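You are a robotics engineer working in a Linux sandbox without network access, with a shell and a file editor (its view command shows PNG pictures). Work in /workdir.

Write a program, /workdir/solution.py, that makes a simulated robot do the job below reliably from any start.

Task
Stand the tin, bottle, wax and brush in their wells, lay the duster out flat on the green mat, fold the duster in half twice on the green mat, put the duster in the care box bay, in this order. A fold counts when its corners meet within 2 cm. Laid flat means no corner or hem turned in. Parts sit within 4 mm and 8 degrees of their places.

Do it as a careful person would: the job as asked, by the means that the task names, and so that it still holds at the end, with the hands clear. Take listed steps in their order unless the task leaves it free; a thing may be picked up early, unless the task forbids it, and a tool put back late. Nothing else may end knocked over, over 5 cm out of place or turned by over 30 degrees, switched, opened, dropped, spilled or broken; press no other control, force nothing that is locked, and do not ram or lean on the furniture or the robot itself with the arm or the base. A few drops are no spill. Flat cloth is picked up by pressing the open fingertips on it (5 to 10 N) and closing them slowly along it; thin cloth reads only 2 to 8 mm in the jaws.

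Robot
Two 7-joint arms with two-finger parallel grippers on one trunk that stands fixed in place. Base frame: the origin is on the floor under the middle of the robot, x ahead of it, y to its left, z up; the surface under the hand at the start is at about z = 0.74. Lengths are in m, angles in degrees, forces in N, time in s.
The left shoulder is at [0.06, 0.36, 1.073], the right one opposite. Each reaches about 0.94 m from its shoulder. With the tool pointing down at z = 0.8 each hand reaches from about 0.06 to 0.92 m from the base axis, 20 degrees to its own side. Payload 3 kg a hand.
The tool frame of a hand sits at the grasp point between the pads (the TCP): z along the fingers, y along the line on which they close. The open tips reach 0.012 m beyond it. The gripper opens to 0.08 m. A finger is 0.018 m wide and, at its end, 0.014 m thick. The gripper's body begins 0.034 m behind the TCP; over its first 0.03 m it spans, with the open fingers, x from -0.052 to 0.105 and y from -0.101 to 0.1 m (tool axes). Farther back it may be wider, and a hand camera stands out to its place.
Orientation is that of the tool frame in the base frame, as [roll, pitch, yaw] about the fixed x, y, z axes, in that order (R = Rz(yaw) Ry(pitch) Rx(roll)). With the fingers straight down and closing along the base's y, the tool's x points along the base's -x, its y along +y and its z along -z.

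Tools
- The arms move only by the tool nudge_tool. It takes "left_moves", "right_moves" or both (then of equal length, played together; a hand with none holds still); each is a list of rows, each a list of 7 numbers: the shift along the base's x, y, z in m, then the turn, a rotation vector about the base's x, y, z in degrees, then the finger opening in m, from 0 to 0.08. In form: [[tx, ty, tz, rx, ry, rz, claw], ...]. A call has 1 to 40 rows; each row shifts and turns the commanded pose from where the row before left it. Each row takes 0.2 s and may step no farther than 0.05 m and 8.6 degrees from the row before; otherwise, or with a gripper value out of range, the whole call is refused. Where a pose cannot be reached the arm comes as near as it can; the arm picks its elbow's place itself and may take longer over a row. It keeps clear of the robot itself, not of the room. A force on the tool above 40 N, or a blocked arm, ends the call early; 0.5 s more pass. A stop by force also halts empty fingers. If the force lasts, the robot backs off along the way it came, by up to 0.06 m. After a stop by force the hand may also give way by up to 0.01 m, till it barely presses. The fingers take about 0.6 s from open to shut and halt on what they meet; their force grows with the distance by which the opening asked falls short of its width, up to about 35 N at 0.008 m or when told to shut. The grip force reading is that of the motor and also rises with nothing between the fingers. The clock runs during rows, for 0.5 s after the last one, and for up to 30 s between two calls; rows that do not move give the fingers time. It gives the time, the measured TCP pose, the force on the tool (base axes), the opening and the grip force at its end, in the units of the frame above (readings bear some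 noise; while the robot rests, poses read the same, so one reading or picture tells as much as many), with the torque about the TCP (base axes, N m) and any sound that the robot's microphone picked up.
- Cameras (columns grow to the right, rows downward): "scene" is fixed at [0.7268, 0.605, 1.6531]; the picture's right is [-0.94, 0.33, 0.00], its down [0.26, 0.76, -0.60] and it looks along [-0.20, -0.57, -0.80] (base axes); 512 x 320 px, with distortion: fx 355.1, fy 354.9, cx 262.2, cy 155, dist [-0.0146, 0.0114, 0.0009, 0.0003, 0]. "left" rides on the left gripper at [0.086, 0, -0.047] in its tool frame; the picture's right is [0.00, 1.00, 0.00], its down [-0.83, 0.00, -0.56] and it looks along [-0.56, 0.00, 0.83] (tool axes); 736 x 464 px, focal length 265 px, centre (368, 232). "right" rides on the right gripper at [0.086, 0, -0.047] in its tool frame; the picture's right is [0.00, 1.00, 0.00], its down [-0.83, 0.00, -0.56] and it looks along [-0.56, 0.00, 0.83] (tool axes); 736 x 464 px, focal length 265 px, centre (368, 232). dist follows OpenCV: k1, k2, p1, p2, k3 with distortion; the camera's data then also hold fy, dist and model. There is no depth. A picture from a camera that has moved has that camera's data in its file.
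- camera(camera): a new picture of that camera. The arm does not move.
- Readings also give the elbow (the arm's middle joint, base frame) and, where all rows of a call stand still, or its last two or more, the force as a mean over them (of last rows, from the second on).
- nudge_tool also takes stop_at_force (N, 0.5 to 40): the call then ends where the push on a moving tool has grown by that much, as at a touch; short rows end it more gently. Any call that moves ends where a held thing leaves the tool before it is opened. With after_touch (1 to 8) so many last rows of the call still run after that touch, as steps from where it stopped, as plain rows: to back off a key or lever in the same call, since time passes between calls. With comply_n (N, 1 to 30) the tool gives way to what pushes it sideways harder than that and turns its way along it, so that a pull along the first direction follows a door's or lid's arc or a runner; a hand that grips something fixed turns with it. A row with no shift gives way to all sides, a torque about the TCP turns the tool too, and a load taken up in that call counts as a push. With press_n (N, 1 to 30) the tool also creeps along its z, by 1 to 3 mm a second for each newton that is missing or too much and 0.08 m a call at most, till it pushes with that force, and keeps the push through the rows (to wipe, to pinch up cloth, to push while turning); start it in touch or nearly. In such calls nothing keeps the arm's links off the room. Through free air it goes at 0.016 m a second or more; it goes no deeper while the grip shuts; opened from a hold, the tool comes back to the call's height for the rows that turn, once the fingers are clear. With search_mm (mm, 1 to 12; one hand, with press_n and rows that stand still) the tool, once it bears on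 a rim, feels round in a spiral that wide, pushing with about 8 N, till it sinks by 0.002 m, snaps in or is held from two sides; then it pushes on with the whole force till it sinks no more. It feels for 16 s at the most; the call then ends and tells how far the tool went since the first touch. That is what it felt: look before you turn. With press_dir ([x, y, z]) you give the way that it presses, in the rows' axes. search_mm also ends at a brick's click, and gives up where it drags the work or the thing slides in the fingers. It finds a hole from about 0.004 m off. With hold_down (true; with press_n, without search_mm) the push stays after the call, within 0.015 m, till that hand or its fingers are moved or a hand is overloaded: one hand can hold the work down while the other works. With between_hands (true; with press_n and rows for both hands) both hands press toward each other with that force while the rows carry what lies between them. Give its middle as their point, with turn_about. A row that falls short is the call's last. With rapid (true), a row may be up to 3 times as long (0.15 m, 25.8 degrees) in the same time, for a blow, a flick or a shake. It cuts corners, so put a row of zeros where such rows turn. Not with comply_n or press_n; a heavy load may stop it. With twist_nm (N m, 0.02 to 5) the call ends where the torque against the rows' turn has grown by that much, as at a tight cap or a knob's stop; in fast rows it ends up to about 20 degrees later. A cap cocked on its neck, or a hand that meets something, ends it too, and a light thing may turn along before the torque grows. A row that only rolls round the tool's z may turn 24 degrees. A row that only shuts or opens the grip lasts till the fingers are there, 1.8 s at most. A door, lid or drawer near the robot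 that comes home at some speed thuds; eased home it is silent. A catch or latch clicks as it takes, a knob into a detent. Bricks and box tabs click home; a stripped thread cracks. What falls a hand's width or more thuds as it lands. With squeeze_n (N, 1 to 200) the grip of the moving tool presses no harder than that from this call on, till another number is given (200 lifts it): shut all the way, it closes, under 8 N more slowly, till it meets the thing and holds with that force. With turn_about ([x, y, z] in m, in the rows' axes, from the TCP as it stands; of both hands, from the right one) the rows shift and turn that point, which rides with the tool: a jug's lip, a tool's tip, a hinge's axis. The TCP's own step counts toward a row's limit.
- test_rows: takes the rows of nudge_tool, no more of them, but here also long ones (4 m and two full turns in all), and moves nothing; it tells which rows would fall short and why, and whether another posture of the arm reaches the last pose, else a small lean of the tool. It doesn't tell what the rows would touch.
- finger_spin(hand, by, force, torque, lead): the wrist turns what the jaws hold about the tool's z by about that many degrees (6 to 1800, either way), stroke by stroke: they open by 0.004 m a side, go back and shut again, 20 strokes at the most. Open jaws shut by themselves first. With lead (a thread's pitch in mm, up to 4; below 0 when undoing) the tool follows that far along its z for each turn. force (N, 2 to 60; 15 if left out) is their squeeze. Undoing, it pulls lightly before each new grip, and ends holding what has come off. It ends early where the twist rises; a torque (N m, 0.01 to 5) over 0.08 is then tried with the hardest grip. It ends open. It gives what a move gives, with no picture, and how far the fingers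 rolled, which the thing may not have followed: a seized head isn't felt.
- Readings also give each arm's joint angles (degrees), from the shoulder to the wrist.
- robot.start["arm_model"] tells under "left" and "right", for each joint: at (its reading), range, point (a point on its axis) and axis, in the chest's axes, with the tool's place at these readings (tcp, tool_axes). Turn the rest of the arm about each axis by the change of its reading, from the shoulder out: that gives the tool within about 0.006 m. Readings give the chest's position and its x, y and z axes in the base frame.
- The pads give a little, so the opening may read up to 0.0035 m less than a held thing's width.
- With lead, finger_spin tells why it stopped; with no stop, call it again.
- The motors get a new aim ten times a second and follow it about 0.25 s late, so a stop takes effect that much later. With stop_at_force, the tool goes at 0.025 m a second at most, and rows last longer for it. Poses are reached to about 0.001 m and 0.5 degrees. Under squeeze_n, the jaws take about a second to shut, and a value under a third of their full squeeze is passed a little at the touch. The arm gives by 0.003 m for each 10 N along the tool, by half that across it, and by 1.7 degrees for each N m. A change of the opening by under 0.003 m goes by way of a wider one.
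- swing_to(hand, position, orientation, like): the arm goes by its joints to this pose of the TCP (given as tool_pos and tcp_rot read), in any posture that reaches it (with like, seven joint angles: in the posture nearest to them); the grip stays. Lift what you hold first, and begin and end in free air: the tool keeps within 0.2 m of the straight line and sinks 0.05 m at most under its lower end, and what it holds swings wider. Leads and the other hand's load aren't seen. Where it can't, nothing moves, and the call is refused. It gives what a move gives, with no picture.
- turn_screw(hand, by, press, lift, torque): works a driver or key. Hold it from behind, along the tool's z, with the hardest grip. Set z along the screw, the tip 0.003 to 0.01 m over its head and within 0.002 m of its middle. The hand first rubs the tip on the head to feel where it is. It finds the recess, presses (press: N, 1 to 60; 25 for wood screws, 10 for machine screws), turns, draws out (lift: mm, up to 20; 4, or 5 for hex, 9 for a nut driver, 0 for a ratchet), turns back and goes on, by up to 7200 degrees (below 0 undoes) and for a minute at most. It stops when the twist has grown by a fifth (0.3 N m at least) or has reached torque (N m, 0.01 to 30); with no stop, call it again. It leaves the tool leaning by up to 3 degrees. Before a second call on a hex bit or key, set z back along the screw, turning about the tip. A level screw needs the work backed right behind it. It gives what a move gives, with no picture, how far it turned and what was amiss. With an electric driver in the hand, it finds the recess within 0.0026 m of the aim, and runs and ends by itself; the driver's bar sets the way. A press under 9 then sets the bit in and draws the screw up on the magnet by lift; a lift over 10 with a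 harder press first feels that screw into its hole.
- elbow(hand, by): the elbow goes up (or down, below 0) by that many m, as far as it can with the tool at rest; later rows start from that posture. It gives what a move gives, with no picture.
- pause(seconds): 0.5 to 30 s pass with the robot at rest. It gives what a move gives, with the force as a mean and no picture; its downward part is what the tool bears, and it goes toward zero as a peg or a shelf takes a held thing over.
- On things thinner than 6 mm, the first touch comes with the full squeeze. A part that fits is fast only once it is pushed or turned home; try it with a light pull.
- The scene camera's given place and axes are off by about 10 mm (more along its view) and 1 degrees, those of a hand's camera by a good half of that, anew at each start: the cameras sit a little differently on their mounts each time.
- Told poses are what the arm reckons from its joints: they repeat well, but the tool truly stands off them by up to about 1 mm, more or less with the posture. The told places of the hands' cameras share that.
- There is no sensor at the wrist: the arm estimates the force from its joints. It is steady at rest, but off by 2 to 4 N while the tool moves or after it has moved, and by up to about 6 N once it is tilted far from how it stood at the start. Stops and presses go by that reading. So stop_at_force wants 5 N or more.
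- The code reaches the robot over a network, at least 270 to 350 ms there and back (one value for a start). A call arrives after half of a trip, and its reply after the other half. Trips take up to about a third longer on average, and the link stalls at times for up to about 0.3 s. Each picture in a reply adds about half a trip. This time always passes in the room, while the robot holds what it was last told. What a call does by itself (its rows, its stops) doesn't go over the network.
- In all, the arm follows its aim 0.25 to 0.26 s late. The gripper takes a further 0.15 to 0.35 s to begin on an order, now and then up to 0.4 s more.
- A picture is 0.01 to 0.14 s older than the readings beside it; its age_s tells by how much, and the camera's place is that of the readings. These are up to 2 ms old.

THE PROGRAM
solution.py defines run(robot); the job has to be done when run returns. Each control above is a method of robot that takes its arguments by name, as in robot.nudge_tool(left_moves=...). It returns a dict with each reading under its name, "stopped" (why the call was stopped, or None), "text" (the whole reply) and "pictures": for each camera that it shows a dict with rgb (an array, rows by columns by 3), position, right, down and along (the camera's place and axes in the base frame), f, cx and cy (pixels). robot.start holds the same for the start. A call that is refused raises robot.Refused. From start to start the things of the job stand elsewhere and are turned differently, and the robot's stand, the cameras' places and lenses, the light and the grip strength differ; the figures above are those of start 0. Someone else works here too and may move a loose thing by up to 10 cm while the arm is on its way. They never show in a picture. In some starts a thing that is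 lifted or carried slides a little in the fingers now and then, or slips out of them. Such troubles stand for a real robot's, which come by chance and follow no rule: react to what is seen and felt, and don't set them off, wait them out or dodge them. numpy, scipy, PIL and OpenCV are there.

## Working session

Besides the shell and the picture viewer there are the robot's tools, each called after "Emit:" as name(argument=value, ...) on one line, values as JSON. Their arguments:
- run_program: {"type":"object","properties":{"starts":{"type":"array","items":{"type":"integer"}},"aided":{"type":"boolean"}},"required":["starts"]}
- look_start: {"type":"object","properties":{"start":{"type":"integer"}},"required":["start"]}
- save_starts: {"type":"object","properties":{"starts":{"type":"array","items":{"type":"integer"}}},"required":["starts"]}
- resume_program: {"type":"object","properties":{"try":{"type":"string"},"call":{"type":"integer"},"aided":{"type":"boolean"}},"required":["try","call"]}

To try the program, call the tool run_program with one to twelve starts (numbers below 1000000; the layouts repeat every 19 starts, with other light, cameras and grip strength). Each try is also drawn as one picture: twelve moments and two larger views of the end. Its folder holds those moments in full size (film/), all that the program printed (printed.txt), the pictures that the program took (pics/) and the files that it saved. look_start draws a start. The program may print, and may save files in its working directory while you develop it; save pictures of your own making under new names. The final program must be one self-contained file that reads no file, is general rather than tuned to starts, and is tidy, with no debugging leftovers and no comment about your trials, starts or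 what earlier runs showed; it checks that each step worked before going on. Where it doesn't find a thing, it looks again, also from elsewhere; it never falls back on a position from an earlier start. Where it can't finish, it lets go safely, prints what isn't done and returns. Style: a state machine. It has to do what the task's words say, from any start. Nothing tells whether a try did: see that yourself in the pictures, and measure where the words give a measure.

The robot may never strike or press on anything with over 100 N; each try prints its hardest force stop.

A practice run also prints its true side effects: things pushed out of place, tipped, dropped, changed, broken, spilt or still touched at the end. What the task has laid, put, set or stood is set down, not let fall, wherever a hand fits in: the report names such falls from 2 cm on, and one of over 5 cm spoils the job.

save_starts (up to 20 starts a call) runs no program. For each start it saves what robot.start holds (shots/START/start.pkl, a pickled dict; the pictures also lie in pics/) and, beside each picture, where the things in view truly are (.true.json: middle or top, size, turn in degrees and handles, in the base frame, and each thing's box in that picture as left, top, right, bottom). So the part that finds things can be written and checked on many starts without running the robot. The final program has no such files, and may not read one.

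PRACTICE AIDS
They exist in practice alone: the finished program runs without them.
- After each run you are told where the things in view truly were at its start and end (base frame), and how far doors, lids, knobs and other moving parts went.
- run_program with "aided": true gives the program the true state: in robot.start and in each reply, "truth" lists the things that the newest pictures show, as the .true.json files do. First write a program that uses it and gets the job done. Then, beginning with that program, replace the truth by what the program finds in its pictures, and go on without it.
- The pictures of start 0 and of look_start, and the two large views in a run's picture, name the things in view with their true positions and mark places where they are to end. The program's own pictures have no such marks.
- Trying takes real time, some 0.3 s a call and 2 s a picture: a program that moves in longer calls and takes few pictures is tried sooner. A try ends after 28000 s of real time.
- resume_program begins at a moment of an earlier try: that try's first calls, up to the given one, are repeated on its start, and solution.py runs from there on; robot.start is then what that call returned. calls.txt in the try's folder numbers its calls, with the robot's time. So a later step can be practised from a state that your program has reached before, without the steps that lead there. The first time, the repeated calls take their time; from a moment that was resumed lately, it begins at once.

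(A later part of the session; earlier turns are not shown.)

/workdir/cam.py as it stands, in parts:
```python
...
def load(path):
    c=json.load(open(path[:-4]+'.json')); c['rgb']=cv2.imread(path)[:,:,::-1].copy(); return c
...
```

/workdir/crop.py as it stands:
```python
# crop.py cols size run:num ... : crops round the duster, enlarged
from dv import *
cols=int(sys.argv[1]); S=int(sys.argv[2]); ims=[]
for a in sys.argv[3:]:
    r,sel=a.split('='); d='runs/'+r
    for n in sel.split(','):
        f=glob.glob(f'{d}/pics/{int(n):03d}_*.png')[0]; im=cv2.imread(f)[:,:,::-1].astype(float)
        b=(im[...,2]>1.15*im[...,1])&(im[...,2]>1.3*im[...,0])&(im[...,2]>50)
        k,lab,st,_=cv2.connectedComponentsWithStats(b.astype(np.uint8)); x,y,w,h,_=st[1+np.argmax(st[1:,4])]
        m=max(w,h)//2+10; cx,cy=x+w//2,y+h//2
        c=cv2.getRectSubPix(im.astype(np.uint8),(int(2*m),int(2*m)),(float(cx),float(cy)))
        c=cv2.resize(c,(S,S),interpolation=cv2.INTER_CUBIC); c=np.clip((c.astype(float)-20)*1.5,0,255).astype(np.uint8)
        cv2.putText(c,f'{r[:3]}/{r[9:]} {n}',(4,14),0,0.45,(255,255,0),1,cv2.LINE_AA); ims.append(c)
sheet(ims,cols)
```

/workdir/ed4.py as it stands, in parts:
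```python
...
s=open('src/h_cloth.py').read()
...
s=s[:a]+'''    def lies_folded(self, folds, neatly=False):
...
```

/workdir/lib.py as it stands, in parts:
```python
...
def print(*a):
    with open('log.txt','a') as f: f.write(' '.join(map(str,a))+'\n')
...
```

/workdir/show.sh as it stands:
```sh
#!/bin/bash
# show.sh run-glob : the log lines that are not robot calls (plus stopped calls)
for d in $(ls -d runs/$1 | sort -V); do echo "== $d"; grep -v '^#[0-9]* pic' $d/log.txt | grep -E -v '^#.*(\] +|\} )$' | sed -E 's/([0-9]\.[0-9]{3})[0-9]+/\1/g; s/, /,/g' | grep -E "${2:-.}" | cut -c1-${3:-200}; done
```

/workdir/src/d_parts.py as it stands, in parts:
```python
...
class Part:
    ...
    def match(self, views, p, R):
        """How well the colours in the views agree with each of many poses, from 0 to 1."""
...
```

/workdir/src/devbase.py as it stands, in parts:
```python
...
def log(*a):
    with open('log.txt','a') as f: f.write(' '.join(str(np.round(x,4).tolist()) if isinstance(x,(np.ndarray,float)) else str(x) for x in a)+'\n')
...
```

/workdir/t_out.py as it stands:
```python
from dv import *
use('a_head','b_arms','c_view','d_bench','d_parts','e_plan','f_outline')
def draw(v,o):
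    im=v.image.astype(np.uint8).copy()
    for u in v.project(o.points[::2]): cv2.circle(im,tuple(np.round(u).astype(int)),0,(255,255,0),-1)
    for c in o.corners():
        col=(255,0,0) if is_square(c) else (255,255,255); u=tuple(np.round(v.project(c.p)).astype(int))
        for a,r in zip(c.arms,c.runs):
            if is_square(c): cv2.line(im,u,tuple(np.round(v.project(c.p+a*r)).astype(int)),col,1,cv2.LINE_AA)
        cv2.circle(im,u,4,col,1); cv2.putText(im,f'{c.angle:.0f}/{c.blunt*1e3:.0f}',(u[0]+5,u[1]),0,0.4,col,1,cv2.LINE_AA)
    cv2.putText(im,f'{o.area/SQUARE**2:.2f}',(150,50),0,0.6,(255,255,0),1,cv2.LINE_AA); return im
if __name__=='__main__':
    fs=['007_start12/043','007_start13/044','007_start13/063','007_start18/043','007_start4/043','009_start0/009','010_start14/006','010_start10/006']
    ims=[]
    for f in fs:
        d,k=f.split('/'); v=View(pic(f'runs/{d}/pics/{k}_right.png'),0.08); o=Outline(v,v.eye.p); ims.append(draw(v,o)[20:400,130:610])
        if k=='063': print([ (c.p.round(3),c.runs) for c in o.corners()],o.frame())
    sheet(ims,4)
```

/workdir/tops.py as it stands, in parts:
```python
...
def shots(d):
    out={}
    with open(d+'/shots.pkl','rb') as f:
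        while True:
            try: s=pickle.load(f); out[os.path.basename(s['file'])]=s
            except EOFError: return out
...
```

```bash
cd /workdir && cat st.py | head -30; python3 st.py '055_*' | cut -c1-260; cat src/f_outline.py
```

```text
# stow analysis: corner spread (3D / xy) through the stages after fold 2
import sys,glob,re,numpy as np
for d in sorted(sum((glob.glob('runs/'+g) for g in sys.argv[1].split(',')),[]),key=lambda d:(d[:8],int(d.split('start')[1]))):
    L=open(d+'/log.txt').read().split('\n'); out=''; on=False; last=None
    def sp(x):
        c=np.array(eval(re.search(r'\[\[.*\]\]',x)[0]))*1e3; D=c[:,None]-c
        return '%d/%d'%(np.linalg.norm(D,axis=2).max(),np.linalg.norm(D[...,:2],axis=2).max())
    for l in L:
        if 'TRUE' in l: last=l
        if l.startswith('ACT fold2'): on=True; out+='\n   '+re.search(r'pairs.*',last)[0] if 'pairs' in last else '\n   ?'; out+=' '+l[4:]
        elif l.startswith('ACT') and on:
            if l.split()[1] in ('stow','crimp'): out+=' | '+l[4:]
            else: on=False
        elif on and l.startswith('pinched'): out+=' w'+re.sub(r'(\.\d)\d+',r'\1',l.split('[')[1].split(']')[0])
        elif on and l.startswith('SETB'): out+=' SETB'
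        elif on and l.startswith('sides 2'): out+=' => '+sp(last)
    if out: print(d[5:],L[0][8:] if len(sys.argv)>2 else '',out)
055_start38  
   pairs [4. 5.] fold2 w4.3 => 32/21
055_start39  
   pairs [4. 6.] fold2 w6.5 => 17/9
055_start40  
   pairs [ 7. 12.] fold2 w4.2 => 24/18
055_start41  
   pairs [2. 7.] fold2 w5.4 => 30/19
055_start42  
   pairs [7. 9.] fold2 w8.8 => 211/211
   pairs [19. 28.] fold2 w6.3 => 37/27
055_start44  
   pairs [ 6. 13.] fold2 w2.8 SETB
   pairs [ 5. 15.] fold2 w2.8 => 26/25
   pairs [ 7. 11.] fold2 w9.5 => 219/219
055_start48  
   pairs [4. 6.] fold2 w5.3 => 26/15
055_start50  
   pairs [4. 5.] fold2 w2.5 SETB
   pairs [4. 4.] fold2 w3.1 => 15/10
055_start52  
   pairs [3. 6.] fold2 w6.5 => 25/13
055_start54  
   pairs [4. 6.] fold2 w6.8 => 21/10
055_start56  
   pairs [10. 18.] fold2 w5.4 => 28/18


# ------------------------------------------------------------------ the duster's outline

SQUARE = 0.298
# `arms` point from the corner along its two edges, `runs` tell how far these go on straight.
Corner = namedtuple("Corner", "p angle arms runs blunt")


def left_of(v):
    return np.cross(UP, v)


def crossing(a, u, b, v):
    """Where the level line through a along u meets the one through b along v."""
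    return a + u * ((b - a) @ left_of(v)) / (u @ left_of(v))


class Outline:
    """The edge of the duster as a camera sees it on the table: points, anticlockwise.

    `rumples` is the area well inside the edge over which the shading changes sharply.
    """

    GAP = 0.0015

    def __init__(self, view, middle, half):
        chart = Chart(middle, half, 0.001)
        blue, seen = chart.draw(view, view.blueness())
        contours = cv2.findContours(np.uint8((blue > 0) & seen), cv2.RETR_EXTERNAL,
                                    cv2.CHAIN_APPROX_NONE)[0]
        contour = max(contours, key=cv2.contourArea, default=None)
        self.area = 0 if contour is None else cv2.contourArea(contour) * chart.cell ** 2
        if self.area < 0.0004:
            raise Setback("the duster is not in sight")
        pixels = contour[::-1 if cv2.contourArea(contour, True) > 0 else 1, 0]
        cut = ~ndimage.binary_erosion(seen, iterations=3)[pixels[:, 1], pixels[:, 0]]
        ring = ndimage.gaussian_filter1d(chart.place(pixels), 1.2, axis=0, mode="wrap")
        length = np.r_[0, np.cumsum(np.linalg.norm(np.diff(ring, axis=0), axis=1))]
        at = np.arange(0, length[-1], self.GAP)
        self.points = np.stack([np.interp(at, length, c) for c in ring.T], 1)
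        self.true = np.interp(at, length, cut) == 0
        self.whole, self.eye = self.true.all(), view.eye.p
        inside = cv2.drawContours(np.zeros(blue.shape, np.uint8), [contour], 0, 1, cv2.FILLED)
        shade = cv2.GaussianBlur(chart.draw(view, np.log(view.image.sum(2) + 12))[0], (0, 0), 1.5)
        slopes = np.hypot(*np.gradient(shade))[cv2.distanceTransform(inside, cv2.DIST_L2, 3) > 22]
        self.rumples = (slopes > 0.02).sum() * chart.cell ** 2
        moments = cv2.moments(contour)
        self.middle = chart.place(np.array([moments["m10"], moments["m01"]]) / moments["m00"])

    def corners(self):
        """The places where the edge turns outwards by more than 50 degrees, in their order."""
        ahead, behind = (np.roll(self.points, k, 0) - self.points for k in (-14, 14))
        angles = np.degrees(np.arctan2(np.cross(ahead, behind)[:, 2], (ahead * behind).sum(1))) % 360
        angles = angles + 1e-6 * np.arange(len(angles))
        tips = (angles == ndimage.minimum_filter1d(angles, 25, mode="wrap")) & (angles < 130)
        return [self._corner(k) for k in np.nonzero(tips & self.true)[0]]

    def _corner(self, k):
        tip, lines = self.points[k], []
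        for way in (1, -1):
            arm = self.points[(k + way * np.arange(5, 215)) % len(self.points)]
            for end in range(12, len(arm)):
                chord = arm[end] - arm[0]
                if abs((arm[:end] - arm[0]) @ left_of(unit(chord))).max() > 0.003 + 0.015 * norm(chord):
                    break
            start = arm[:min(40, max(12, end - 5))]
            along = np.linalg.svd(start - start.mean(0), full_matrices=False)[2][0]
            along *= np.sign(along @ (arm[11] - arm[0]))
            lines.append((start.mean(0), along, norm(arm[end] - tip)))
        (a, u, _), (b, v, _) = lines
        angle = (bearing(v) - bearing(u)) % 360
        p = crossing(a, u, b, v) if 60 < angle < 120 else tip
        return Corner(p, angle, (u, v), (lines[0][2], lines[1][2]), norm(p - tip))

    def tips(self):
        """The points of the edge that stand out farthest in some direction."""
        hull = cv2.approxPolyDP(cv2.convexHull(np.float32(self.points[:, :2])), 0.008, True)[:, 0]
        return [self.nearest(at_height(p, self.middle[2])) for p in hull]

    def depth(self, p):
        """How far inside the edge a point lies."""
        return cv2.pointPolygonTest(np.float32(self.points[:, :2] * 1000), tuple(1000 * p[:2]), True) / 1000

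    def nearest(self, p):
        return self.points[np.argmin(np.linalg.norm(self.points - p, axis=1))]

    def jut(self, tip):
        """From the mean of the edge round a tip to the tip: the longer, the sharper it is."""
        k = np.argmin(np.linalg.norm(self.points - tip, axis=1))
        return self.points[k] - self.points[np.arange(k - 30, k + 31) % len(self.points)].mean(0)

    def quadrangle(self):
        """Corners of four lines that are fitted to the edge, anticlockwise from near left."""
        ring = np.c_[cv2.boxPoints(cv2.minAreaRect(np.float32(self.points[:, :2]))), self.points[:4, 2]]
        ring = ring[np.argsort([(bearing(p - ring.mean(0)) - 90) % 360 for p in ring])]
        sides = []
        for a, b in zip(ring, np.roll(ring, -1, 0)):
            along, across = unit(b - a), left_of(unit(b - a))
            s, t = (self.points - a) @ along, (self.points - a) @ across
            own = (abs(s - norm(b - a) / 2) < norm(b - a) / 2 - 0.015) & (t < 0.03)
            slope, offset = np.polyfit(s[own], t[own], 1) if own.sum() > 10 else (0, 0)
            sides.append((a + offset * across, unit(along + slope * across)))
        return np.array([crossing(*sides[k - 1], *sides[k]) for k in range(4)])

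    def sides(self):
        """The lengths of the quadrangle's near, right, far and left sides."""
        ring = self.quadrangle()
        return np.linalg.norm(ring - np.roll(ring, -1, 0), axis=1)

    def skew(self):
        """How far the quadrangle's far side is sheared to the left of its near one."""
        ring = self.quadrangle()
        return (norm(ring[1] - ring[3]) - norm(ring[0] - ring[2])) / np.sqrt(2)

    def shift_to(self, other, spot, shift=np.zeros(3), radius=0.045):
        """How far the edge near a spot has to move to lie on that of another outline."""
        near = self.points[np.linalg.norm((self.points - spot)[:, :2], axis=1) < radius]
        edge = other.points[other.true]
        if len(near) == 0 or len(edge) == 0:
            return shift, np.inf
        tree = cKDTree(edge)
        for _ in range(30):
            distance, nearest = tree.query(near + shift)
            weights = 1 / (1 + (distance / max(2 * np.median(distance), 0.002)) ** 2) ** 2
            shift = shift + np.average(edge[nearest] - near - shift, 0, weights)
        return at_height(shift, 0), np.median(distance)

    def correction(self, close, spot):
        """How far the edge near a spot is from where this outline has it, told by a closer one.

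        An edge that stands up from the table shows in different places from the two cameras.
        """
        if norm((self.nearest(spot) - spot)[:2]) > 0.04:
            return np.zeros(3)
        shift, misfit = self.shift_to(close, spot)
        slant, close_slant = (at_height(spot - o.eye, 0) / (o.eye - spot)[2] for o in (self, close))
        apart = close_slant - slant
        height = np.clip(shift @ apart / (apart @ apart + 0.02), 0, 0.03)
        log('correction', shift * 1000, misfit * 1000, height * 1000)  # DEV
        if misfit > 0.008 or norm(shift - height * apart) > 0.022:
            raise Setback("the duster is not where it was")
        return shift - height * close_slant


def is_square(corner, slack=12):
    return abs(corner.angle - 90) < slack and min(corner.runs) > 0.035 and corner.blunt < 0.008
```

```bash
cd /workdir && awk '/^#89 /{f=1} /^#106 /{f=0} f' runs/055_start42/log.txt | grep -E '^#[0-9]+ t|TRUE|foot|taut' | sed -E 's/ q \[.*\] / /; s/, /,/g' | cut -c1-170; python3 - <<'EOF'
import pickle
with open('/workdir/runs/055_start42/shots.pkl','rb') as g:
    for k in range(6): s=pickle.load(g)
for k,t in s['truth'].items(): print(k,t.get('centre'),t.get('size'),t.get('yaw'))
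EOF
```

```text
#90 t=197.1 r=291 left [0.5053,-0.0179,0.7578] rot [-179.8,9.1,140.7] F [0.7,0.3,-0.7] w 0.0451  
#90 t=197.1 r=291 right [0.6482,-0.1518,0.7566] rot [179.9,0.0,-12.4] F [1.8,-1.7,-2.1] w 0.0451  
#91 t=203.6 r=317 left [0.5052,-0.0177,0.7561] rot [-179.8,9.2,140.7] F [0.1,-1.0,-2.0] w 0.0026  
#92 t=213.3 r=360 right [0.6502,-0.1527,0.7543] rot [179.9,-0.2,-12.4] F [0.4,-1.2,8.4] w 0.0026 {'press_n': 8} 
   TRUE 0.23 [[0.488,-0.004,0.75],[0.542,-0.097,0.742],[0.673,-0.157,0.741],[0.478,-0.115,0.741]] top 0.793 
#93 t=215.4 r=370 left [0.5047,-0.0175,0.7756] rot [-179.8,9.2,140.7] F [-0.9,1.7,-1.1] w 0.0026  
#93 t=215.4 r=370 right [0.6483,-0.152,0.7699] rot [180.0,0.0,-12.4] F [2.6,0.5,-2.2] w 0.0026  
#94 t=219.1 r=392 left [0.392,0.0182,1.0632] rot [-179.8,6.1,90.0] F [0.8,1.4,-3.7] w 0.0026  
#94 t=219.1 r=392 right [0.3918,-0.177,1.0628] rot [-179.9,6.0,-90.0] F [1.1,0.6,-2.1] w 0.0026  
#95 t=228.0 r=438 left [0.3918,0.0975,1.0632] rot [-179.9,6.1,90.1] F [0.5,1.0,-0.8] w 0.0026 {'stop_at_force': 6} 
#95 t=228.0 r=438 right [0.3914,-0.2573,1.0632] rot [-180.0,6.0,-89.8] F [1.5,1.7,-0.6] w 0.0026 {'stop_at_force': 6} 
#96 t=230.3 r=451 left [0.3923,0.1111,1.0636] rot [-179.9,6.1,90.1] F [0.6,0.0,-0.6] w 0.0026 {'stop_at_force': 6} 
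#96 t=230.3 r=451 right [0.3912,-0.271,1.0626] rot [-180.0,6.0,-89.8] F [2.7,1.9,-0.7] w 0.0026 {'stop_at_force': 6} 
taut 0.3821 False [0.6,0.0,-0.6] [2.7,1.9,-0.7]
   TRUE 0.13 [[0.392,0.132,1.058],[0.391,-0.092,0.872],[0.392,-0.29,1.047],[0.382,-0.046,0.892]] top 1.078 
foot -0.125 -0.0331 0.0
#97 t=234.9 r=474 left [0.646,0.0761,0.7694] rot [179.8,0.1,90.1] F [-0.3,-1.4,0.2] w 0.0026  
#97 t=234.9 r=474 right [0.6458,-0.3019,0.7705] rot [179.8,0.1,-90.0] F [1.6,-0.3,0.9] w 0.0026  
#98 t=237.0 r=485 left [0.6463,0.076,0.7693] rot [179.9,0.0,90.1] F [-2.3,-0.9,-0.7] w 0.0245  
#98 t=237.0 r=485 right [0.6456,-0.3028,0.7697] rot [-180.0,0.0,-90.0] F [0.8,-1.0,-0.4] w 0.0245  
#99 t=238.7 r=492 left [0.6458,0.0761,0.8494] rot [179.9,0.0,90.1] F [1.7,-0.6,-4.3] w 0.0245  
#99 t=238.7 r=492 right [0.6455,-0.3023,0.8498] rot [-180.0,0.0,-90.0] F [0.8,-0.5,-1.3] w 0.0245  
#100 t=242.7 r=496 left [0.4002,0.58,1.02] rot [-179.9,-0.1,135.0] F [1.3,-0.4,-0.2] w 0.0245  
#101 t=246.9 r=501 right [0.4511,-0.08,1.0758] rot [-180.0,-34.2,-0.1] F [0.4,2.4,-0.3] w 0.0801  
   TRUE 0.51 [[0.665,0.092,0.741],[0.476,-0.128,0.744],[0.645,-0.322,0.749],[0.48,-0.085,0.741]] top 0.761 
#104 t=254.2 r=510 left [0.6529,0.0729,0.8404] rot [-179.8,0.0,59.6] F [-0.5,-0.5,-1.3] w 0.0245  
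#104 t=254.2 r=510 right [0.4948,-0.1162,0.8388] rot [-179.8,-0.1,-148.9] F [0.6,1.2,-0.6] w 0.0801  
dubbin tin [0.727, 0.326, 0.794] [0.048, 0.048, 0.028] -97.0
oil bottle [0.54, 0.419, 0.779] [0.03, 0.03, 0.078] -92.0
wax block [0.44, 0.245, 0.757] [0.024, 0.034, 0.034] 98.0
horsehair brush [0.589, 0.079, 0.757] [0.024, 0.058, 0.034] -108.0
duster [0.55, -0.101, 0.761] None None
green mat None [0.39, 0.39] -90.0
care box bay None [0.224, 0.196] -90.0
wooden care box [0.628, 0.245, 0.753] [0.24, 0.286, 0.026] -90.0
pocket panel [0.668, -0.395, 0.759] [0.204, 0.054, 0.004] -90.0
flap panel [0.758, -0.395, 0.759] [0.21, 0.056, 0.004] -90.0
ring tab [0.863, -0.317, 0.759] [0.027, 0.052, 0.004] -90.0
panel rest [0.773, -0.395, 0.748] [0.22, 0.28, 0.017] -90.0
order box right lid wing [0.489, 0.688, 0.741] None None
order box lid flap [0.598, 0.587, 0.741] None None
order box lid [0.598, 0.691, 0.741] None None
order box right back ear [0.48, 0.8, 0.741] None None
order box back wall [0.598, 0.799, 0.741] None None
order box left lid wing [0.707, 0.688, 0.741] None None
small satchel [0.75, -0.65, 0.77] [0.222, 0.19, 0.06] -90.0
```

```bash
cd /workdir && ./show.sh '055_start24' 'ACT|SETB|sides 0|skew|foot' 150; ./show.sh '055_start44' 'ACT|SETB|sides [12]' 130;  cat tops.py
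```

```text
== runs/055_start24
SETBACK the tin is not squarely in the jaws 
sides 0 [-97.846,-209.566,-67.822,-205.611] 0.174 corner gaps [33,10,13,9] rumples 842
ACT tip [0.728,-0.078] [0.788,-0.267] 0.294
foot -0.203 0.003 0.0
sides 0 [-70.902,-106.582,31.654,-140.502] 0.421 corner gaps [19,73,18,4] rumples 960
ACT tip [0.598,-0.046] [0.726,-0.260] 0.365
foot -0.203 0.023 0.0
sides 0 [-118.729,79.067,-151.612,15.008] 0.462 corner gaps [82,17,20,63] rumples 719
ACT tip [0.584,0.062] [0.729,-0.224] 0.284
foot -0.203 -0.022 0.0
sides 0 [-171.184,-94.644,121.574,-32.564] 0.488 corner gaps [-11,57,17,4] rumples 79
ACT hem [0.577,-0.154] [0.716,-0.313] 0.526
foot -0.173 0.025 0.0
sides 0 [-78.407,121.155,-39.727,-228.992] 0.435 corner gaps [8,11,20,-7] rumples 504
ACT tip [0.628,0.041] [0.782,-0.217] 0.248
foot -0.203 -0.007 0.0
sides 0 [36.079,-184.014,73.379,-181.611] 0.307 corner gaps [57,50,0,8] rumples 1898
ACT tip [0.629,-0.115] [0.725,-0.321] 0.294
foot -0.203 0.027 0.0
sides 0 [-84.600,41.461,-142.444,-176.769] 0.332 corner gaps [-12,2,2,47] rumples 1438
ACT tip [0.557,0.020] [0.753,-0.210] 0.286
foot -0.203 -0.031 0.0
sides 0 [-35.688,-142.129,113.112,-84.543] 0.399 corner gaps [31,110,10,26] rumples 2214
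ACT tip [0.682,0.022] [0.557,-0.163] 0.303
foot -0.203 0.027 0.0
sides 0 [-13.314,-11.517,-29.748,-8.942] 0.895 corner gaps [15,5,4,6] rumples 1050
ACT hem [0.510,-0.017] [0.501,-0.207] 0.523
foot -0.173 0.018 0.0
sides 0 [-6.439,-9.538,-15.758,-5.448] 0.938 corner gaps [7,1,0,13] rumples 0
ACT hem [0.520,0.000] [0.527,-0.211] 0.535
foot -0.173 0.024 0.0
sides 0 [-4.510,-4.371,-8.259,-3.581] 0.963 corner gaps [14,2,11,2] rumples 0
ACT hem [0.521,-0.017] [0.531,-0.222] 0.537
foot -0.173 0.025 0.0
sides 0 [-2.796,-2.288,-8.793,-7.143] 0.964 corner gaps [3,2,5,12] rumples 0
ACT hem [0.520,0.004] [0.523,-0.199] 0.536
foot -0.173 0.028 0.0
sides 0 [-6.251,-3.359,-5.151,-2.669] 0.969 corner gaps [13,4,10,0] rumples 0
== runs/055_start44
SETBACK the wax does not sit in its well 
SETBACK the wax is not where it was 
ACT tip [0.546,-0.017] [0.639,-0.197] 0.305
SETBACK the fingers did not take up the cloth 
ACT tip [0.531,-0.024] [0.560,-0.225] 0.287
ACT tip [0.539,-0.084] [0.680,-0.288] 0.365
ACT fold1
sides 1 [2.251,-3.444,-0.308,2.518] 0.997 corner gaps [8,10,0,0] rumples 0
ACT fold2
SETBACK the fingers did not take up the cloth 
sides 1 [-4.596,0.045,0.879,-0.447] 0.988 corner gaps [4,11,0,4] rumples 0
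ACT fold2
sides 2 [4.095,-1.718,-2.673,3.480] 1.004 corner gaps [8,5,0,4] rumples 1540
ACT draw
sides 2 [8.718,1.016,-17.446,-9.871] 0.930 corner gaps [7,16,2,-1] rumples 9
ACT smooth
sides 2 [9.224,5.872,-3.115,-7.234] 1.003 corner gaps [8,11,3,3] rumples 18
sides 2 [9.224,5.872,-3.115,-7.234] 1.003 corner gaps [8,11,3,3] rumples 18
ACT stow
sides 2 [-51.860,9.375,-21.435,2.022] 0.739 corner gaps [-1,22,-1,1] rumples 18
ACT unfold
ACT tip [0.564,-0.002] [0.419,-0.207] 0.327
ACT hem [0.433,-0.097] [0.495,-0.301] 0.536
ACT fold1
sides 1 [4.710,-0.171,-5.658,-2.267] 0.990 corner gaps [2,5,-1,0] rumples 0
ACT fold2
sides 2 [81.617,8.310,-4.897,16.740] 1.257 corner gaps [6,4,7,-7] rumples 1801
ACT unfold
# tops.py run-glob cols scale : the top views of the duster with outlines and true corners
from t_out import *
import re,time
def shots(d):
    out={}
    with open(d+'/shots.pkl','rb') as f:
        while True:
            try: s=pickle.load(f); out[os.path.basename(s['file'])]=s
            except EOFError: return out
def views(d,tag='outline'):
    E,C,mat,box=pickle.load(open(d+'/cal.dev','rb')); S=shots(d); L=open(d+'/log.txt').read().split('\n')
    for i,l in enumerate(L):
        m=re.search(r'pic (\d+_(left|right)\.png)',l)
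        if m and re.match(tag,L[i+1]):
            act=next((x for x in L[i+2:i+5] if x.startswith('ACT')),'')
            yield m[1],View(pic(d+'/pics/'+m[1]),S[m[1]]['jaw'],E[m[2]],C[m[2]]),S[m[1]]['truth'].get('duster'),act,Pose(*mat)
if __name__=='__main__':
    ims=[]; cols=int(sys.argv[2]); sc=float(sys.argv[3]); sel=sys.argv[4] if len(sys.argv)>4 else ':'
    for d in sorted(sum([glob.glob('runs/'+g) for g in sys.argv[1].split(',')],[]),key=lambda s:int(s.split('start')[-1])):
        row=[]
        for name,v,t,act,mat in eval('list(views(d))['+sel+']'):
            try: im=draw(v,Outline(v,mat.p-[0.1,0,-0.003],0.42))
            except Setback: im=v.image.astype(np.uint8)
            for c in (t['own_corners'] if t else []): cv2.drawMarker(im,tuple(np.round(v.project(np.array(c))).astype(int)),(255,0,255),1,6)
            for x,y in re.findall(r'\[(-?[\d.]+), ?(-?[\d.]+)\]',act): cv2.circle(im,tuple(np.round(v.project(np.array([float(x),float(y),0.745]))).astype(int)),7,(0,0,0),2)
            c=np.round(v.project(mat.p)).astype(int); x0,y0=np.clip(c[0]-165,0,736-330),np.clip(c[1]-140,0,464-290)
            im=im[y0:y0+290,x0:x0+330].copy(); cv2.putText(im,f"{d.split('start')[-1]}/{name[:3]} {act[4:8]} {t['lies_open'] if t else ''}",(4,283),0,0.6,(255,255,0),2,cv2.LINE_AA)
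            row.append(cv2.resize(im,None,fx=sc,fy=sc,interpolation=cv2.INTER_AREA))
        ims+=row
    sheet(ims,cols); print(len(ims))
```

```bash
cd /workdir && grep -E '^outline|TRUE|pic' runs/055_start24/log.txt | grep -B1 -A1 '^outline' | tail -16 | cut -c1-230; python3 crop.py 4 380 055_start24=$(grep -B1 '^outline' runs/055_start24/log.txt | grep -o 'pic [0-9]*' | tail -4 | cut -c5- | paste -sd,)
```

```text
--
#240 pic 285_right.png
outline 0.938 True [([0.516, -0.247], 90, [0.29, 0.29], 1), ([0.807, -0.252], 79, [0.27, 0.29], 3), ([0.507, 0.046], 88, [0.29, 0.28], 4)]
   TRUE 0.95 [[0.509, 0.045, 0.742], [0.784, 0.018, 0.741], [0.798, -0.25, 0.752], [0.515, -0.246, 0.741]] top 0.752 
--
#256 pic 302_right.png
outline 0.9635 True [([0.521, -0.267], 84, [0.28, 0.28], 4), ([0.804, -0.246], 106, [0.06, 0.28], 4), ([0.801, 0.048], 88, [0.28, 0.28], 1)]
   TRUE 0.98 [[0.801, 0.047, 0.744], [0.525, 0.013, 0.754], [0.521, -0.265, 0.741], [0.789, -0.238, 0.758]] top 0.758 
--
#271 pic 319_right.png
outline 0.964 True [([0.513, -0.25], 89, [0.29, 0.29], 4), ([0.804, -0.25], 88, [0.28, 0.29], 3), ([0.507, 0.049], 87, [0.29, 0.28], 3)]
   TRUE 0.97 [[0.508, 0.049, 0.742], [0.784, 0.026, 0.741], [0.793, -0.247, 0.757], [0.512, -0.246, 0.741]] top 0.757 
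--
#286 pic 335_right.png
outline 0.9697 True [([0.517, -0.265], 87, [0.28, 0.28], 4), ([0.798, -0.252], 104, [0.06, 0.28], 4), ([0.803, 0.047], 84, [0.28, 0.28], 1)]
   TRUE 0.97 [[0.801, 0.044, 0.75], [0.525, 0.017, 0.754], [0.516, -0.261, 0.741], [0.784, -0.244, 0.761]] top 0.761 
```

View /workdir/v/m.png

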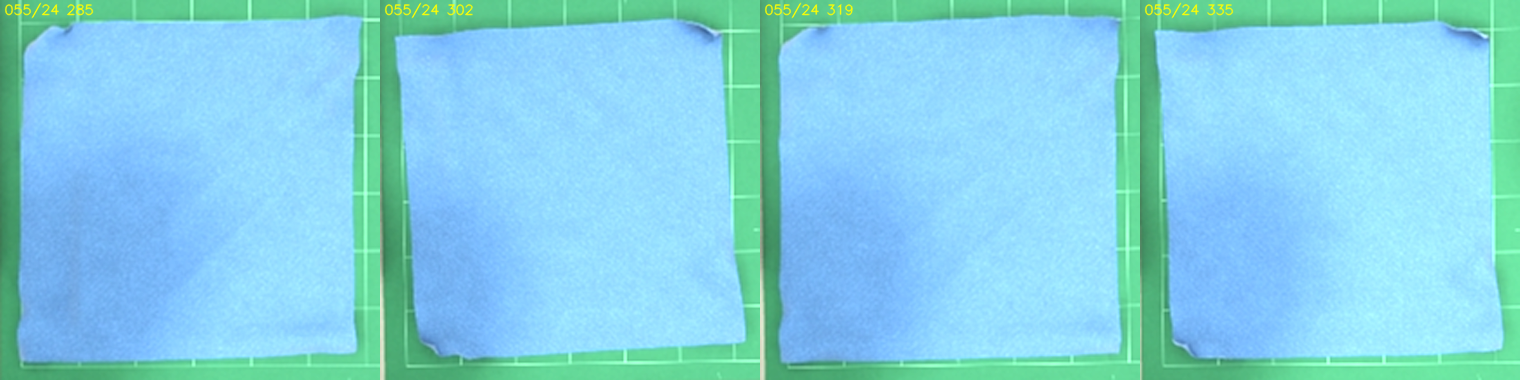

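```bash
cd /workdir && cat > t_ear.py <<'EOF'
import glob,re,numpy as np
from scipy.spatial import ConvexHull
tot=0;flat=0
for d in sorted(glob.glob('runs/0[45]*_start*')):
    if int(d[5:8])<45: continue
    try: L=open(d+'/log.txt').read().split('\n')
    except: continue
    r=0;n=0;T=None
    for i,l in enumerate(L):
        m=re.match(r'#(\d+) t=\S+ r=(\d+)',l)
        if m: r=int(m[2])
        m=re.match(r'#(\d+) pic (\d+)',l)
        if m: n=int(m[1]); p=m[2]
        if 'TRUE' in l: T=l
        if l.startswith('sides 0'):
            ex=np.array(eval(re.search(r'\[.*?\]',l)[0])); fill=float(l.split(']')[1].split()[0]); gaps=eval(re.search(r'gaps (\[.*?\])',l)[1]) if 'gaps' in l else [0]
            if fill>0.8:
                ok=abs(ex).max()<14 and fill>0.945 and max(gaps)<11; tot+=1; flat+=ok
                if not ok:
                    c=np.array(eval(re.search(r'\[\[.*\]\]',T)[0]))
                    print(d[5:],'call',n,'pic',p,'r',r,ex.round().astype(int).tolist(),round(fill,2),gaps,T.split()[1],((c[:,2]-.74)*1e3).round().astype(int).tolist())
print(tot,flat)
EOF
python3 t_ear.py | cut -c1-150
```

```text
045_start103 call 82 pic 107 r 720 [-25, 8, -26, -32] 0.86 [17, 10, 2, -4] 0.86 [11, 3, 18, 9]
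045_start103 call 97 pic 125 r 820 [-8, 0, -19, -10] 0.94 [6, 2, 5, 8] 0.95 [1, 12, 1, 12]
045_start103 call 112 pic 142 r 924 [-41, 4, -25, -20] 0.85 [19, 8, 2, -2] 0.86 [15, 3, 11, 4]
045_start27 call 54 pic 073 r 500 [-1, -63, -13, -12] 0.85 [4, 6, -5, -3] 0.86 [1, 1, 16, 1]
045_start34 call 59 pic 081 r 494 [-16, -10, -28, -4] 0.9 [3, 6, 2, 7] 0.92 [17, 2, 1, 8]
045_start36 call 76 pic 101 r 687 [-5, -7, -17, -8] 0.94 [4, 1, 1, 1] 0.94 [4, 7, 12, 4]
045_start64 call 89 pic 117 r 634 [0, -19, -30, 0] 0.92 [5, 9, -1, 5] 0.94 [1, 1, 1, 1]
045_start66 call 41 pic 057 r 361 [20, 41, 240, -6] 0.88 [9, 55, 6, 171] 0.71 [9, 5, 21, 3]
045_start66 call 58 pic 078 r 467 [150, 2, 121, -14] 1.07 [-2, 8, 2, 145] 0.95 [1, 1, 1, 5]
045_start66 call 75 pic 099 r 584 [147, 8, 109, -16] 1.14 [-1, 8, 4, 113] 0.98 [13, 14, 11, 1]
045_start66 call 84 pic 109 r 607 [147, 8, 117, -15] 1.11 [-1, 8, 3, 102] 0.98 [13, 14, 11, 1]
045_start66 call 101 pic 129 r 717 [130, 9, 86, 7] 1.17 [-5, 2, 7, 64] 0.98 [14, 15, 10, 1]
045_start66 call 110 pic 139 r 739 [132, 5, 46, 25] 1.16 [-5, 2, 4, 53] 0.98 [14, 15, 10, 1]
045_start66 call 121 pic 151 r 768 [125, 6, 91, 13] 1.16 [-8, 2, 4, 97] 0.98 [14, 15, 10, 1]
045_start66 call 130 pic 161 r 792 [132, 8, 27, 29] 1.17 [-1, 2, 7, 13] 0.98 [14, 15, 10, 1]
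045_start84 call 82 pic 106 r 723 [-14, -43, -50, 0] 0.82 [12, 9, -14, 2] 0.83 [6, 6, 8, 1]
045_start84 call 99 pic 126 r 868 [-12, -43, -38, 1] 0.85 [10, 6, -7, 1] 0.87 [23, 7, 7, 1]
045_start84 call 114 pic 143 r 970 [-5, -19, -15, 2] 0.91 [0, 1, 50, 5] 0.93 [12, 3, 5, 2]
051_start11 call 45 pic 062 r 532 [-5, -6, -15, -1] 0.95 [5, 4, -1, 1] 0.97 [8, 6, 16, 1]
051_start36 call 77 pic 101 r 885 [0, -1, -18, -9] 0.95 [6, 3, 4, 0] 0.97 [2, 6, 1, 15]
051_start46 call 69 pic 094 r 747 [-16, -3, -6, -5] 0.95 [6, 4, 2, 4] 0.95 [14, 6, 6, 9]
051_start49 call 43 pic 061 r 417 [-7, -52, -14, -50] 0.8 [1, 8, 13, 1] 0.83 [4, 5, 2, 1]
051_start66 call 71 pic 096 r 736 [-50, 2, -48, -16] 0.82 [9, 3, 4, 20] 0.82 [1, 16, 12, 8]
051_start66 call 86 pic 114 r 850 [-15, 0, -28, -8] 0.91 [11, 4, 2, -1] 0.91 [5, 14, 1, 10]
051_start68 call 44 pic 061 r 433 [-4, -36, -19, -52] 0.82 [10, 4, -1, -2] 0.83 [2, 20, 6, 1]
051_start87 call 45 pic 062 r 449 [-8, -54, -8, -44] 0.81 [5, 4, 12, 1] 0.82 [1, 8, 7, 1]
055_start24 call 225 pic 269 r 1540 [-13, -12, -30, -9] 0.9 [15, 5, 4, 6] 0.9 [5, 13, 1, 16]
055_start24 call 240 pic 285 r 1640 [-6, -10, -16, -5] 0.94 [7, 1, 0, 13] 0.95 [2, 1, 12, 1]
055_start24 call 256 pic 302 r 1736 [-5, -4, -8, -4] 0.96 [14, 2, 11, 2] 0.98 [4, 14, 1, 18]
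055_start24 call 271 pic 319 r 1865 [-3, -2, -9, -7] 0.96 [3, 2, 5, 12] 0.97 [2, 1, 17, 1]
055_start24 call 286 pic 335 r 1963 [-6, -3, -5, -3] 0.97 [13, 4, 10, 0] 0.97 [10, 14, 1, 21]
055_start38 call 277 pic 326 r 1797 [-9, -13, -15, -8] 0.93 [4, -1, 2, 2] 0.93 [1, 5, 7, 16]
055_start41 call 162 pic 199 r 918 [-11, 3, -4, -31] 0.91 [6, 4, 10, 31] 0.91 [4, 2, 15, 1]
055_start50 call 144 pic 179 r 906 [-13, -14, 0, -13] 0.93 [4, 5, 6, 5] 0.92 [14, 13, 15, 1]
055_start52 call 133 pic 166 r 701 [-4, -14, -21, 2] 0.94 [8, 4, -2, 7] 0.96 [2, 5, 7, 16]
055_start54 call 135 pic 169 r 735 [-46, -32, -33, -3] 0.82 [2, 11, 23, 5] 0.83 [12, 9, 4, 12]
055_start54 call 151 pic 187 r 864 [-3, -8, -22, -1] 0.94 [3, 6, 5, 5] 0.95 [2, 17, 1, 2]
055_start54 call 197 pic 239 r 1103 [-3, -13, -13, -10] 0.94 [3, 0, -1, -2] 0.96 [7, 1, 11, 17]
055_start54 call 213 pic 256 r 1198 [-13, 0, -10, -13] 0.94 [19, 5, -2, 5] 0.95 [1, 13, 1, 1]
055_start54 call 228 pic 273 r 1338 [0, -1, -14, -11] 0.95 [4, 2, 4, 20] 0.97 [8, 1, 9, 22]
055_start54 call 243 pic 289 r 1460 [-11, 7, -19, -36] 0.9 [-1, 7, 3, 9] 0.92 [1, 10, 1, 1]
055_start54 call 259 pic 307 r 1586 [1, 2, -13, -16] 0.95 [4, 3, 4, 12] 0.97 [8, 1, 9, 23]
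055_start56 call 126 pic 159 r 665 [-5, -24, -25, -8] 0.9 [11, 4, -8, 9] 0.92 [8, 7, 5, 1]
96 53
```

```bash
cd /workdir && python3 crop.py 6 250 045_start103=125 045_start36=101 045_start64=117 051_start11=62 051_start36=101 051_start46=94 051_start66=114 055_start38=326 055_start41=199 055_start50=179 055_start52=166 055_start56=159 055_start54=187,239,256,273,289,307
```

```text
(no output)
```

View /workdir/v/m.png

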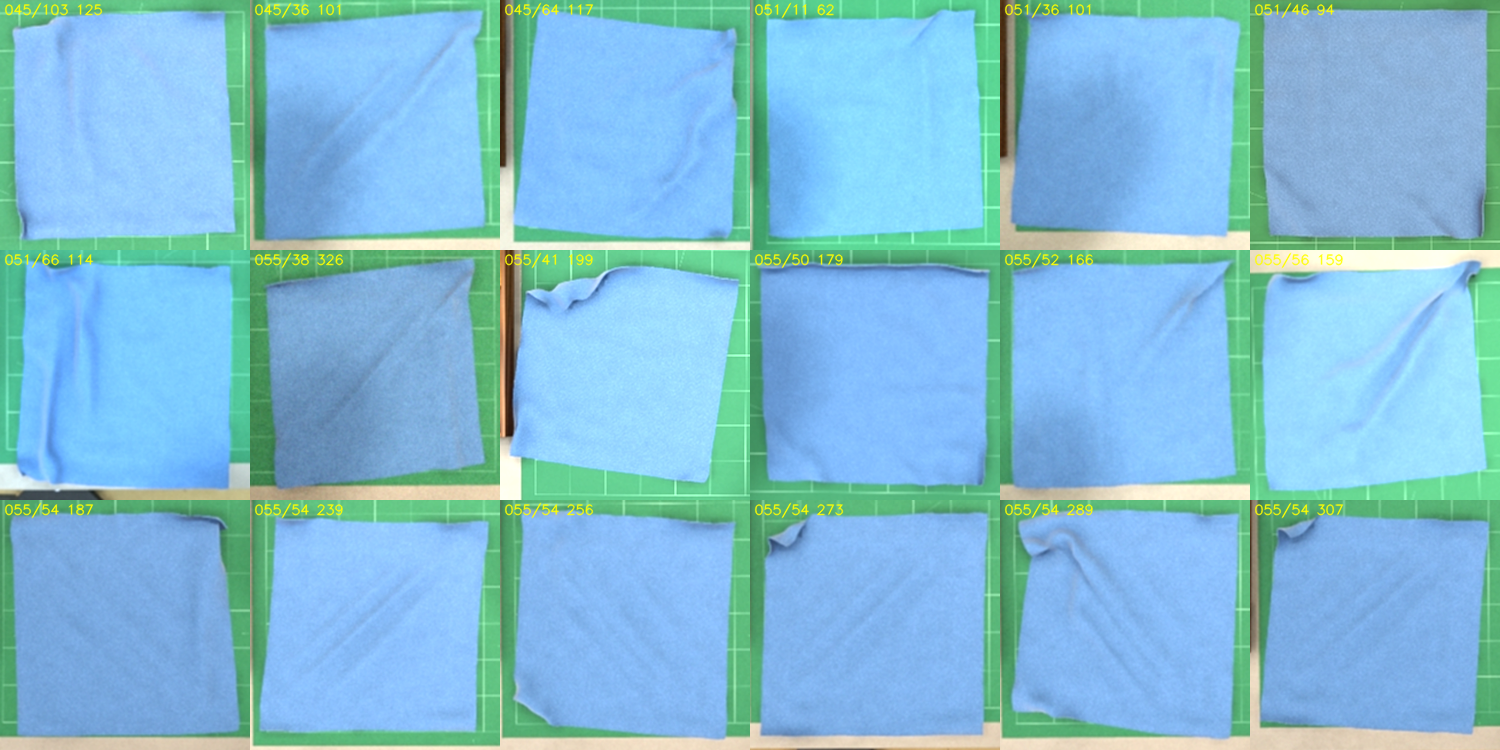

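```bash
cd /workdir && python3 st.py '04[5-9]_*,05*' | grep -o 'pairs.*\|? fold2.*' | sed -E 's/\| stow.*//' | awk '{print}' | sed -E 's/pairs //' | sort -t w -k2 -n | paste - - - | column -t -s$'\t' | cut -c1-170; grep -A12 'ACT fold2' runs/055_start44/log.txt | grep -E 'ACT|shift|pinched|lifted|TRUE|laid' | cut -c1-170
```

```text
ACT fold2
shift right [-0.109, -0.2009, 0.0] [-12, 37] lean 2
pinched [2.8] ['right']
   TRUE 0.47 [[0.419, -0.026, 0.767], [0.422, -0.017, 0.752], [0.424, -0.281, 0.741], [0.411, -0.274, 0.741]] top 0.769 pairs [15. 18.]
lifted [2.4]
ACT fold2
shift right [0.1744, 0.3829, 0.0] [-15, 35] lean 4
pinched [2.8] ['right']
   TRUE 0.47 [[0.425, -0.006, 0.759], [0.421, -0.011, 0.751], [0.424, -0.281, 0.741], [0.411, -0.274, 0.741]] top 0.767 pairs [10. 15.]
lifted [2.8]
laid [2.4]
ACT fold2
shift right [-0.7534, -1.5756, 0.0] [-12, 38] lean 2
pinched [9.5] ['right']
   TRUE 0.46 [[0.41, -0.274, 0.743], [0.406, -0.267, 0.743], [0.441, -0.03, 0.775], [0.425, -0.012, 0.747]] top 0.775 pairs [ 8. 37.]
lifted [8.8]
laid [9.1]bash: column: command not found
```

```bash
cd /workdir && python3 st.py '04[5-9]_*,05*' | grep 'fold2' | sed -E 's/\| stow.*//; s/ *pairs //; s/fold2 //' | sort -t w -k2 -n | paste - - - - | cut -c1-190; for s in 42 44; do grep -A8 'ACT fold2' runs/055_start$s/log.txt | grep -E 'pic|pinched' | cut -c1-60; done; grep -B3 'sides 1' runs/055_start4[24]/log.txt | grep pic
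```

```text
[16. 25.] SETB	[2. 7.] w2.0 => 96/96	   ? w2.3 SETB	[2. 7.] w2.4 => 147/146
[16. 25.] w2.5 SETB	[4. 5.] w2.5 SETB	[2. 7.] w2.7 => 49/49	[ 5. 15.] w2.8 => 26/25
[ 6. 13.] w2.8 SETB	[14. 35.] w2.8 SETB	[11. 53.] w3.0 => 83/82 	[ 6. 13.] w3.1 => 27/15 
[ 9. 24.] w3.1 => 35/35 | crimp w4.1 => 41/41 	[4. 4.] w3.1 => 15/10	[19. 25.] w3.2 => 234/231 => 234/231	[4. 7.] w3.3 => 21/17 
[5. 9.] w3.3 => 31/28 	[15. 15.] w3.4 => 25/20 	[22. 34.] w3.4 => 39/34 | crimp w3.4 => 41/33 	[ 7. 12.] w4.2 => 24/18
[4. 5.] w4.3 => 32/21	[ 7. 18.] w4.8 => 21/14 | crimp w3.6 => 27/8 	[2. 7.] w5.1 => 26/19 | crimp w4.4 => 41/35 	[4. 6.] w5.3 => 26/15
[10. 18.] w5.4 => 28/18	[2. 7.] w5.4 => 30/19	[5. 9.] w5.5 => 32/28 | crimp w3.5 => 36/20 	[2. 7.] w6.1 => 20/11 | crimp w0.0 => 15/8 
[4. 8.] w6.1 => 19/11 	[7. 8.] w6.1 => 22/16 	[19. 28.] w6.3 => 37/27	[ 8. 18.] w6.5 => 23/14 
[2. 7.] w6.5 => 16/8 | crimp w8.5 => 25/18 	[3. 6.] w6.5 => 25/13	[4. 6.] w6.5 => 17/9	[4. 6.] w6.8 => 21/10
[11. 21.] w8.1 => 42/39 | crimp w6.8 => 32/22 	[7. 9.] w8.8 => 211/211	[ 7. 11.] w9.5 => 219/219	[17. 37.] w10.5 => 227/227 => 227/227
[5. 9.] w11.0 => 53/52 	[5. 9.] w11.2 => 29/23	[5. 9.] w11.9 => 24/15 	
#196 pic 239_right.png
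pinched [8.8] ['right']
#277 pic 327_right.png
pinched [6.3] ['right']
#158 pic 192_right.png
pinched [2.8] ['right']
#172 pic 208_right.png
pinched [2.8] ['right']
#278 pic 323_right.png
pinched [9.5] ['right']
runs/055_start42/log.txt-#194 pic 237_right.png
runs/055_start42/log.txt-#275 pic 325_right.png
runs/055_start44/log.txt-#156 pic 190_right.png
runs/055_start44/log.txt-#170 pic 205_right.png
runs/055_start44/log.txt-#276 pic 321_right.png
```

```bash
cd /workdir && for d in runs/055_*; do echo -n "${d:9} "; awk '/ACT stow/{f=1} f' $d/log.txt | grep -E '^laid|^in bay|^sides 2' | sed -E 's/([0-9]\.[0-9])[0-9]+/\1/g; s/, /,/g; s/corner gaps//' | head -3 | tr '\n' ' '; echo; done; python3 crop.py 5 280 $(for s in 38 39 40 41 42 48 50 52 54 56; do echo 055_start$s=$(grep -B3 '^in bay' runs/055_start$s/log.txt | grep -o 'pic [0-9]*' | tail -1 | cut -c5-); done)
```

```text
start24 
start38 laid [4.3] left True [0.1,0.1,-0.0] in bay True [-9.3,-3.7,3.0] sides 2 [2.9,1.5,-8.1,-8.6] 0.9  [2,6,3,-1] rumples 0 
start39 laid [2.9] left True [0.2,-0.2,0.0] in bay True [-16.5,1.5,3.0] sides 2 [2.9,0.3,-12.4,-6.1] 0.9  [5,5,2,-2] rumples 0 
start40 laid [4.2] left True [0.0,-0.2,0.0] in bay True [-4.8,-7.1,3.0] sides 2 [10.9,-0.4,-21.3,-11.2] 0.9  [5,5,3,-7] rumples 3 
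start41 laid [3.0] left True [0.1,0.1,-0.0] in bay True [-16.2,1.9,3.0] sides 2 [0.8,1.3,-10.0,-8.6] 0.9  [3,6,2,-1] rumples 0 
start42 laid [3.2] left True [-0.0,0.0,0.0] in bay True [-14.7,-1.0,3.0] sides 2 [4.6,5.3,-18.8,-9.1] 0.9  [5,8,3,-4] rumples 223 
start44 laid [4.6] left True [0.0,-0.1,0.0] in bay True [-1.8,-16.9,3.0] sides 2 [-51.8,9.3,-21.4,2.0] 0.7  [-1,22,-1,1] rumples 18 
start48 laid [4.4] right True [10.7,-17.6,0.0] in bay True [4.4,-5.4,3.0] sides 2 [3.6,7.3,-18.1,-17.0] 0.9  [5,6,6,-1] rumples 3 
start50 laid [3.7] left True [0.1,-0.1,0.0] in bay True [-17.5,4.1,3.0] sides 2 [3.1,-2.0,-9.0,-2.1] 0.9  [6,5,2,1] rumples 0 
start52 laid [2.9] left True [-0.0,-0.2,0.0] in bay True [-14.4,2.5,3.0] sides 2 [0.6,2.3,-6.2,-4.3] 0.9  [4,3,6,-1] rumples 0 
start54 laid [3.1] right True [10.3,-14.3,0.0] in bay True [-0.6,-6.5,3.0] sides 2 [2.6,1.1,-7.9,-8.3] 0.9  [3,6,3,-2] rumples 0 
start56 laid [4.6] left True [-0.0,-0.0,0.0] in bay True [-9.3,-2.7,3.0] sides 2 [0.2,-0.0,-7.1,-0.8] 0.9  [3,5,3,2] rumples 0 
```

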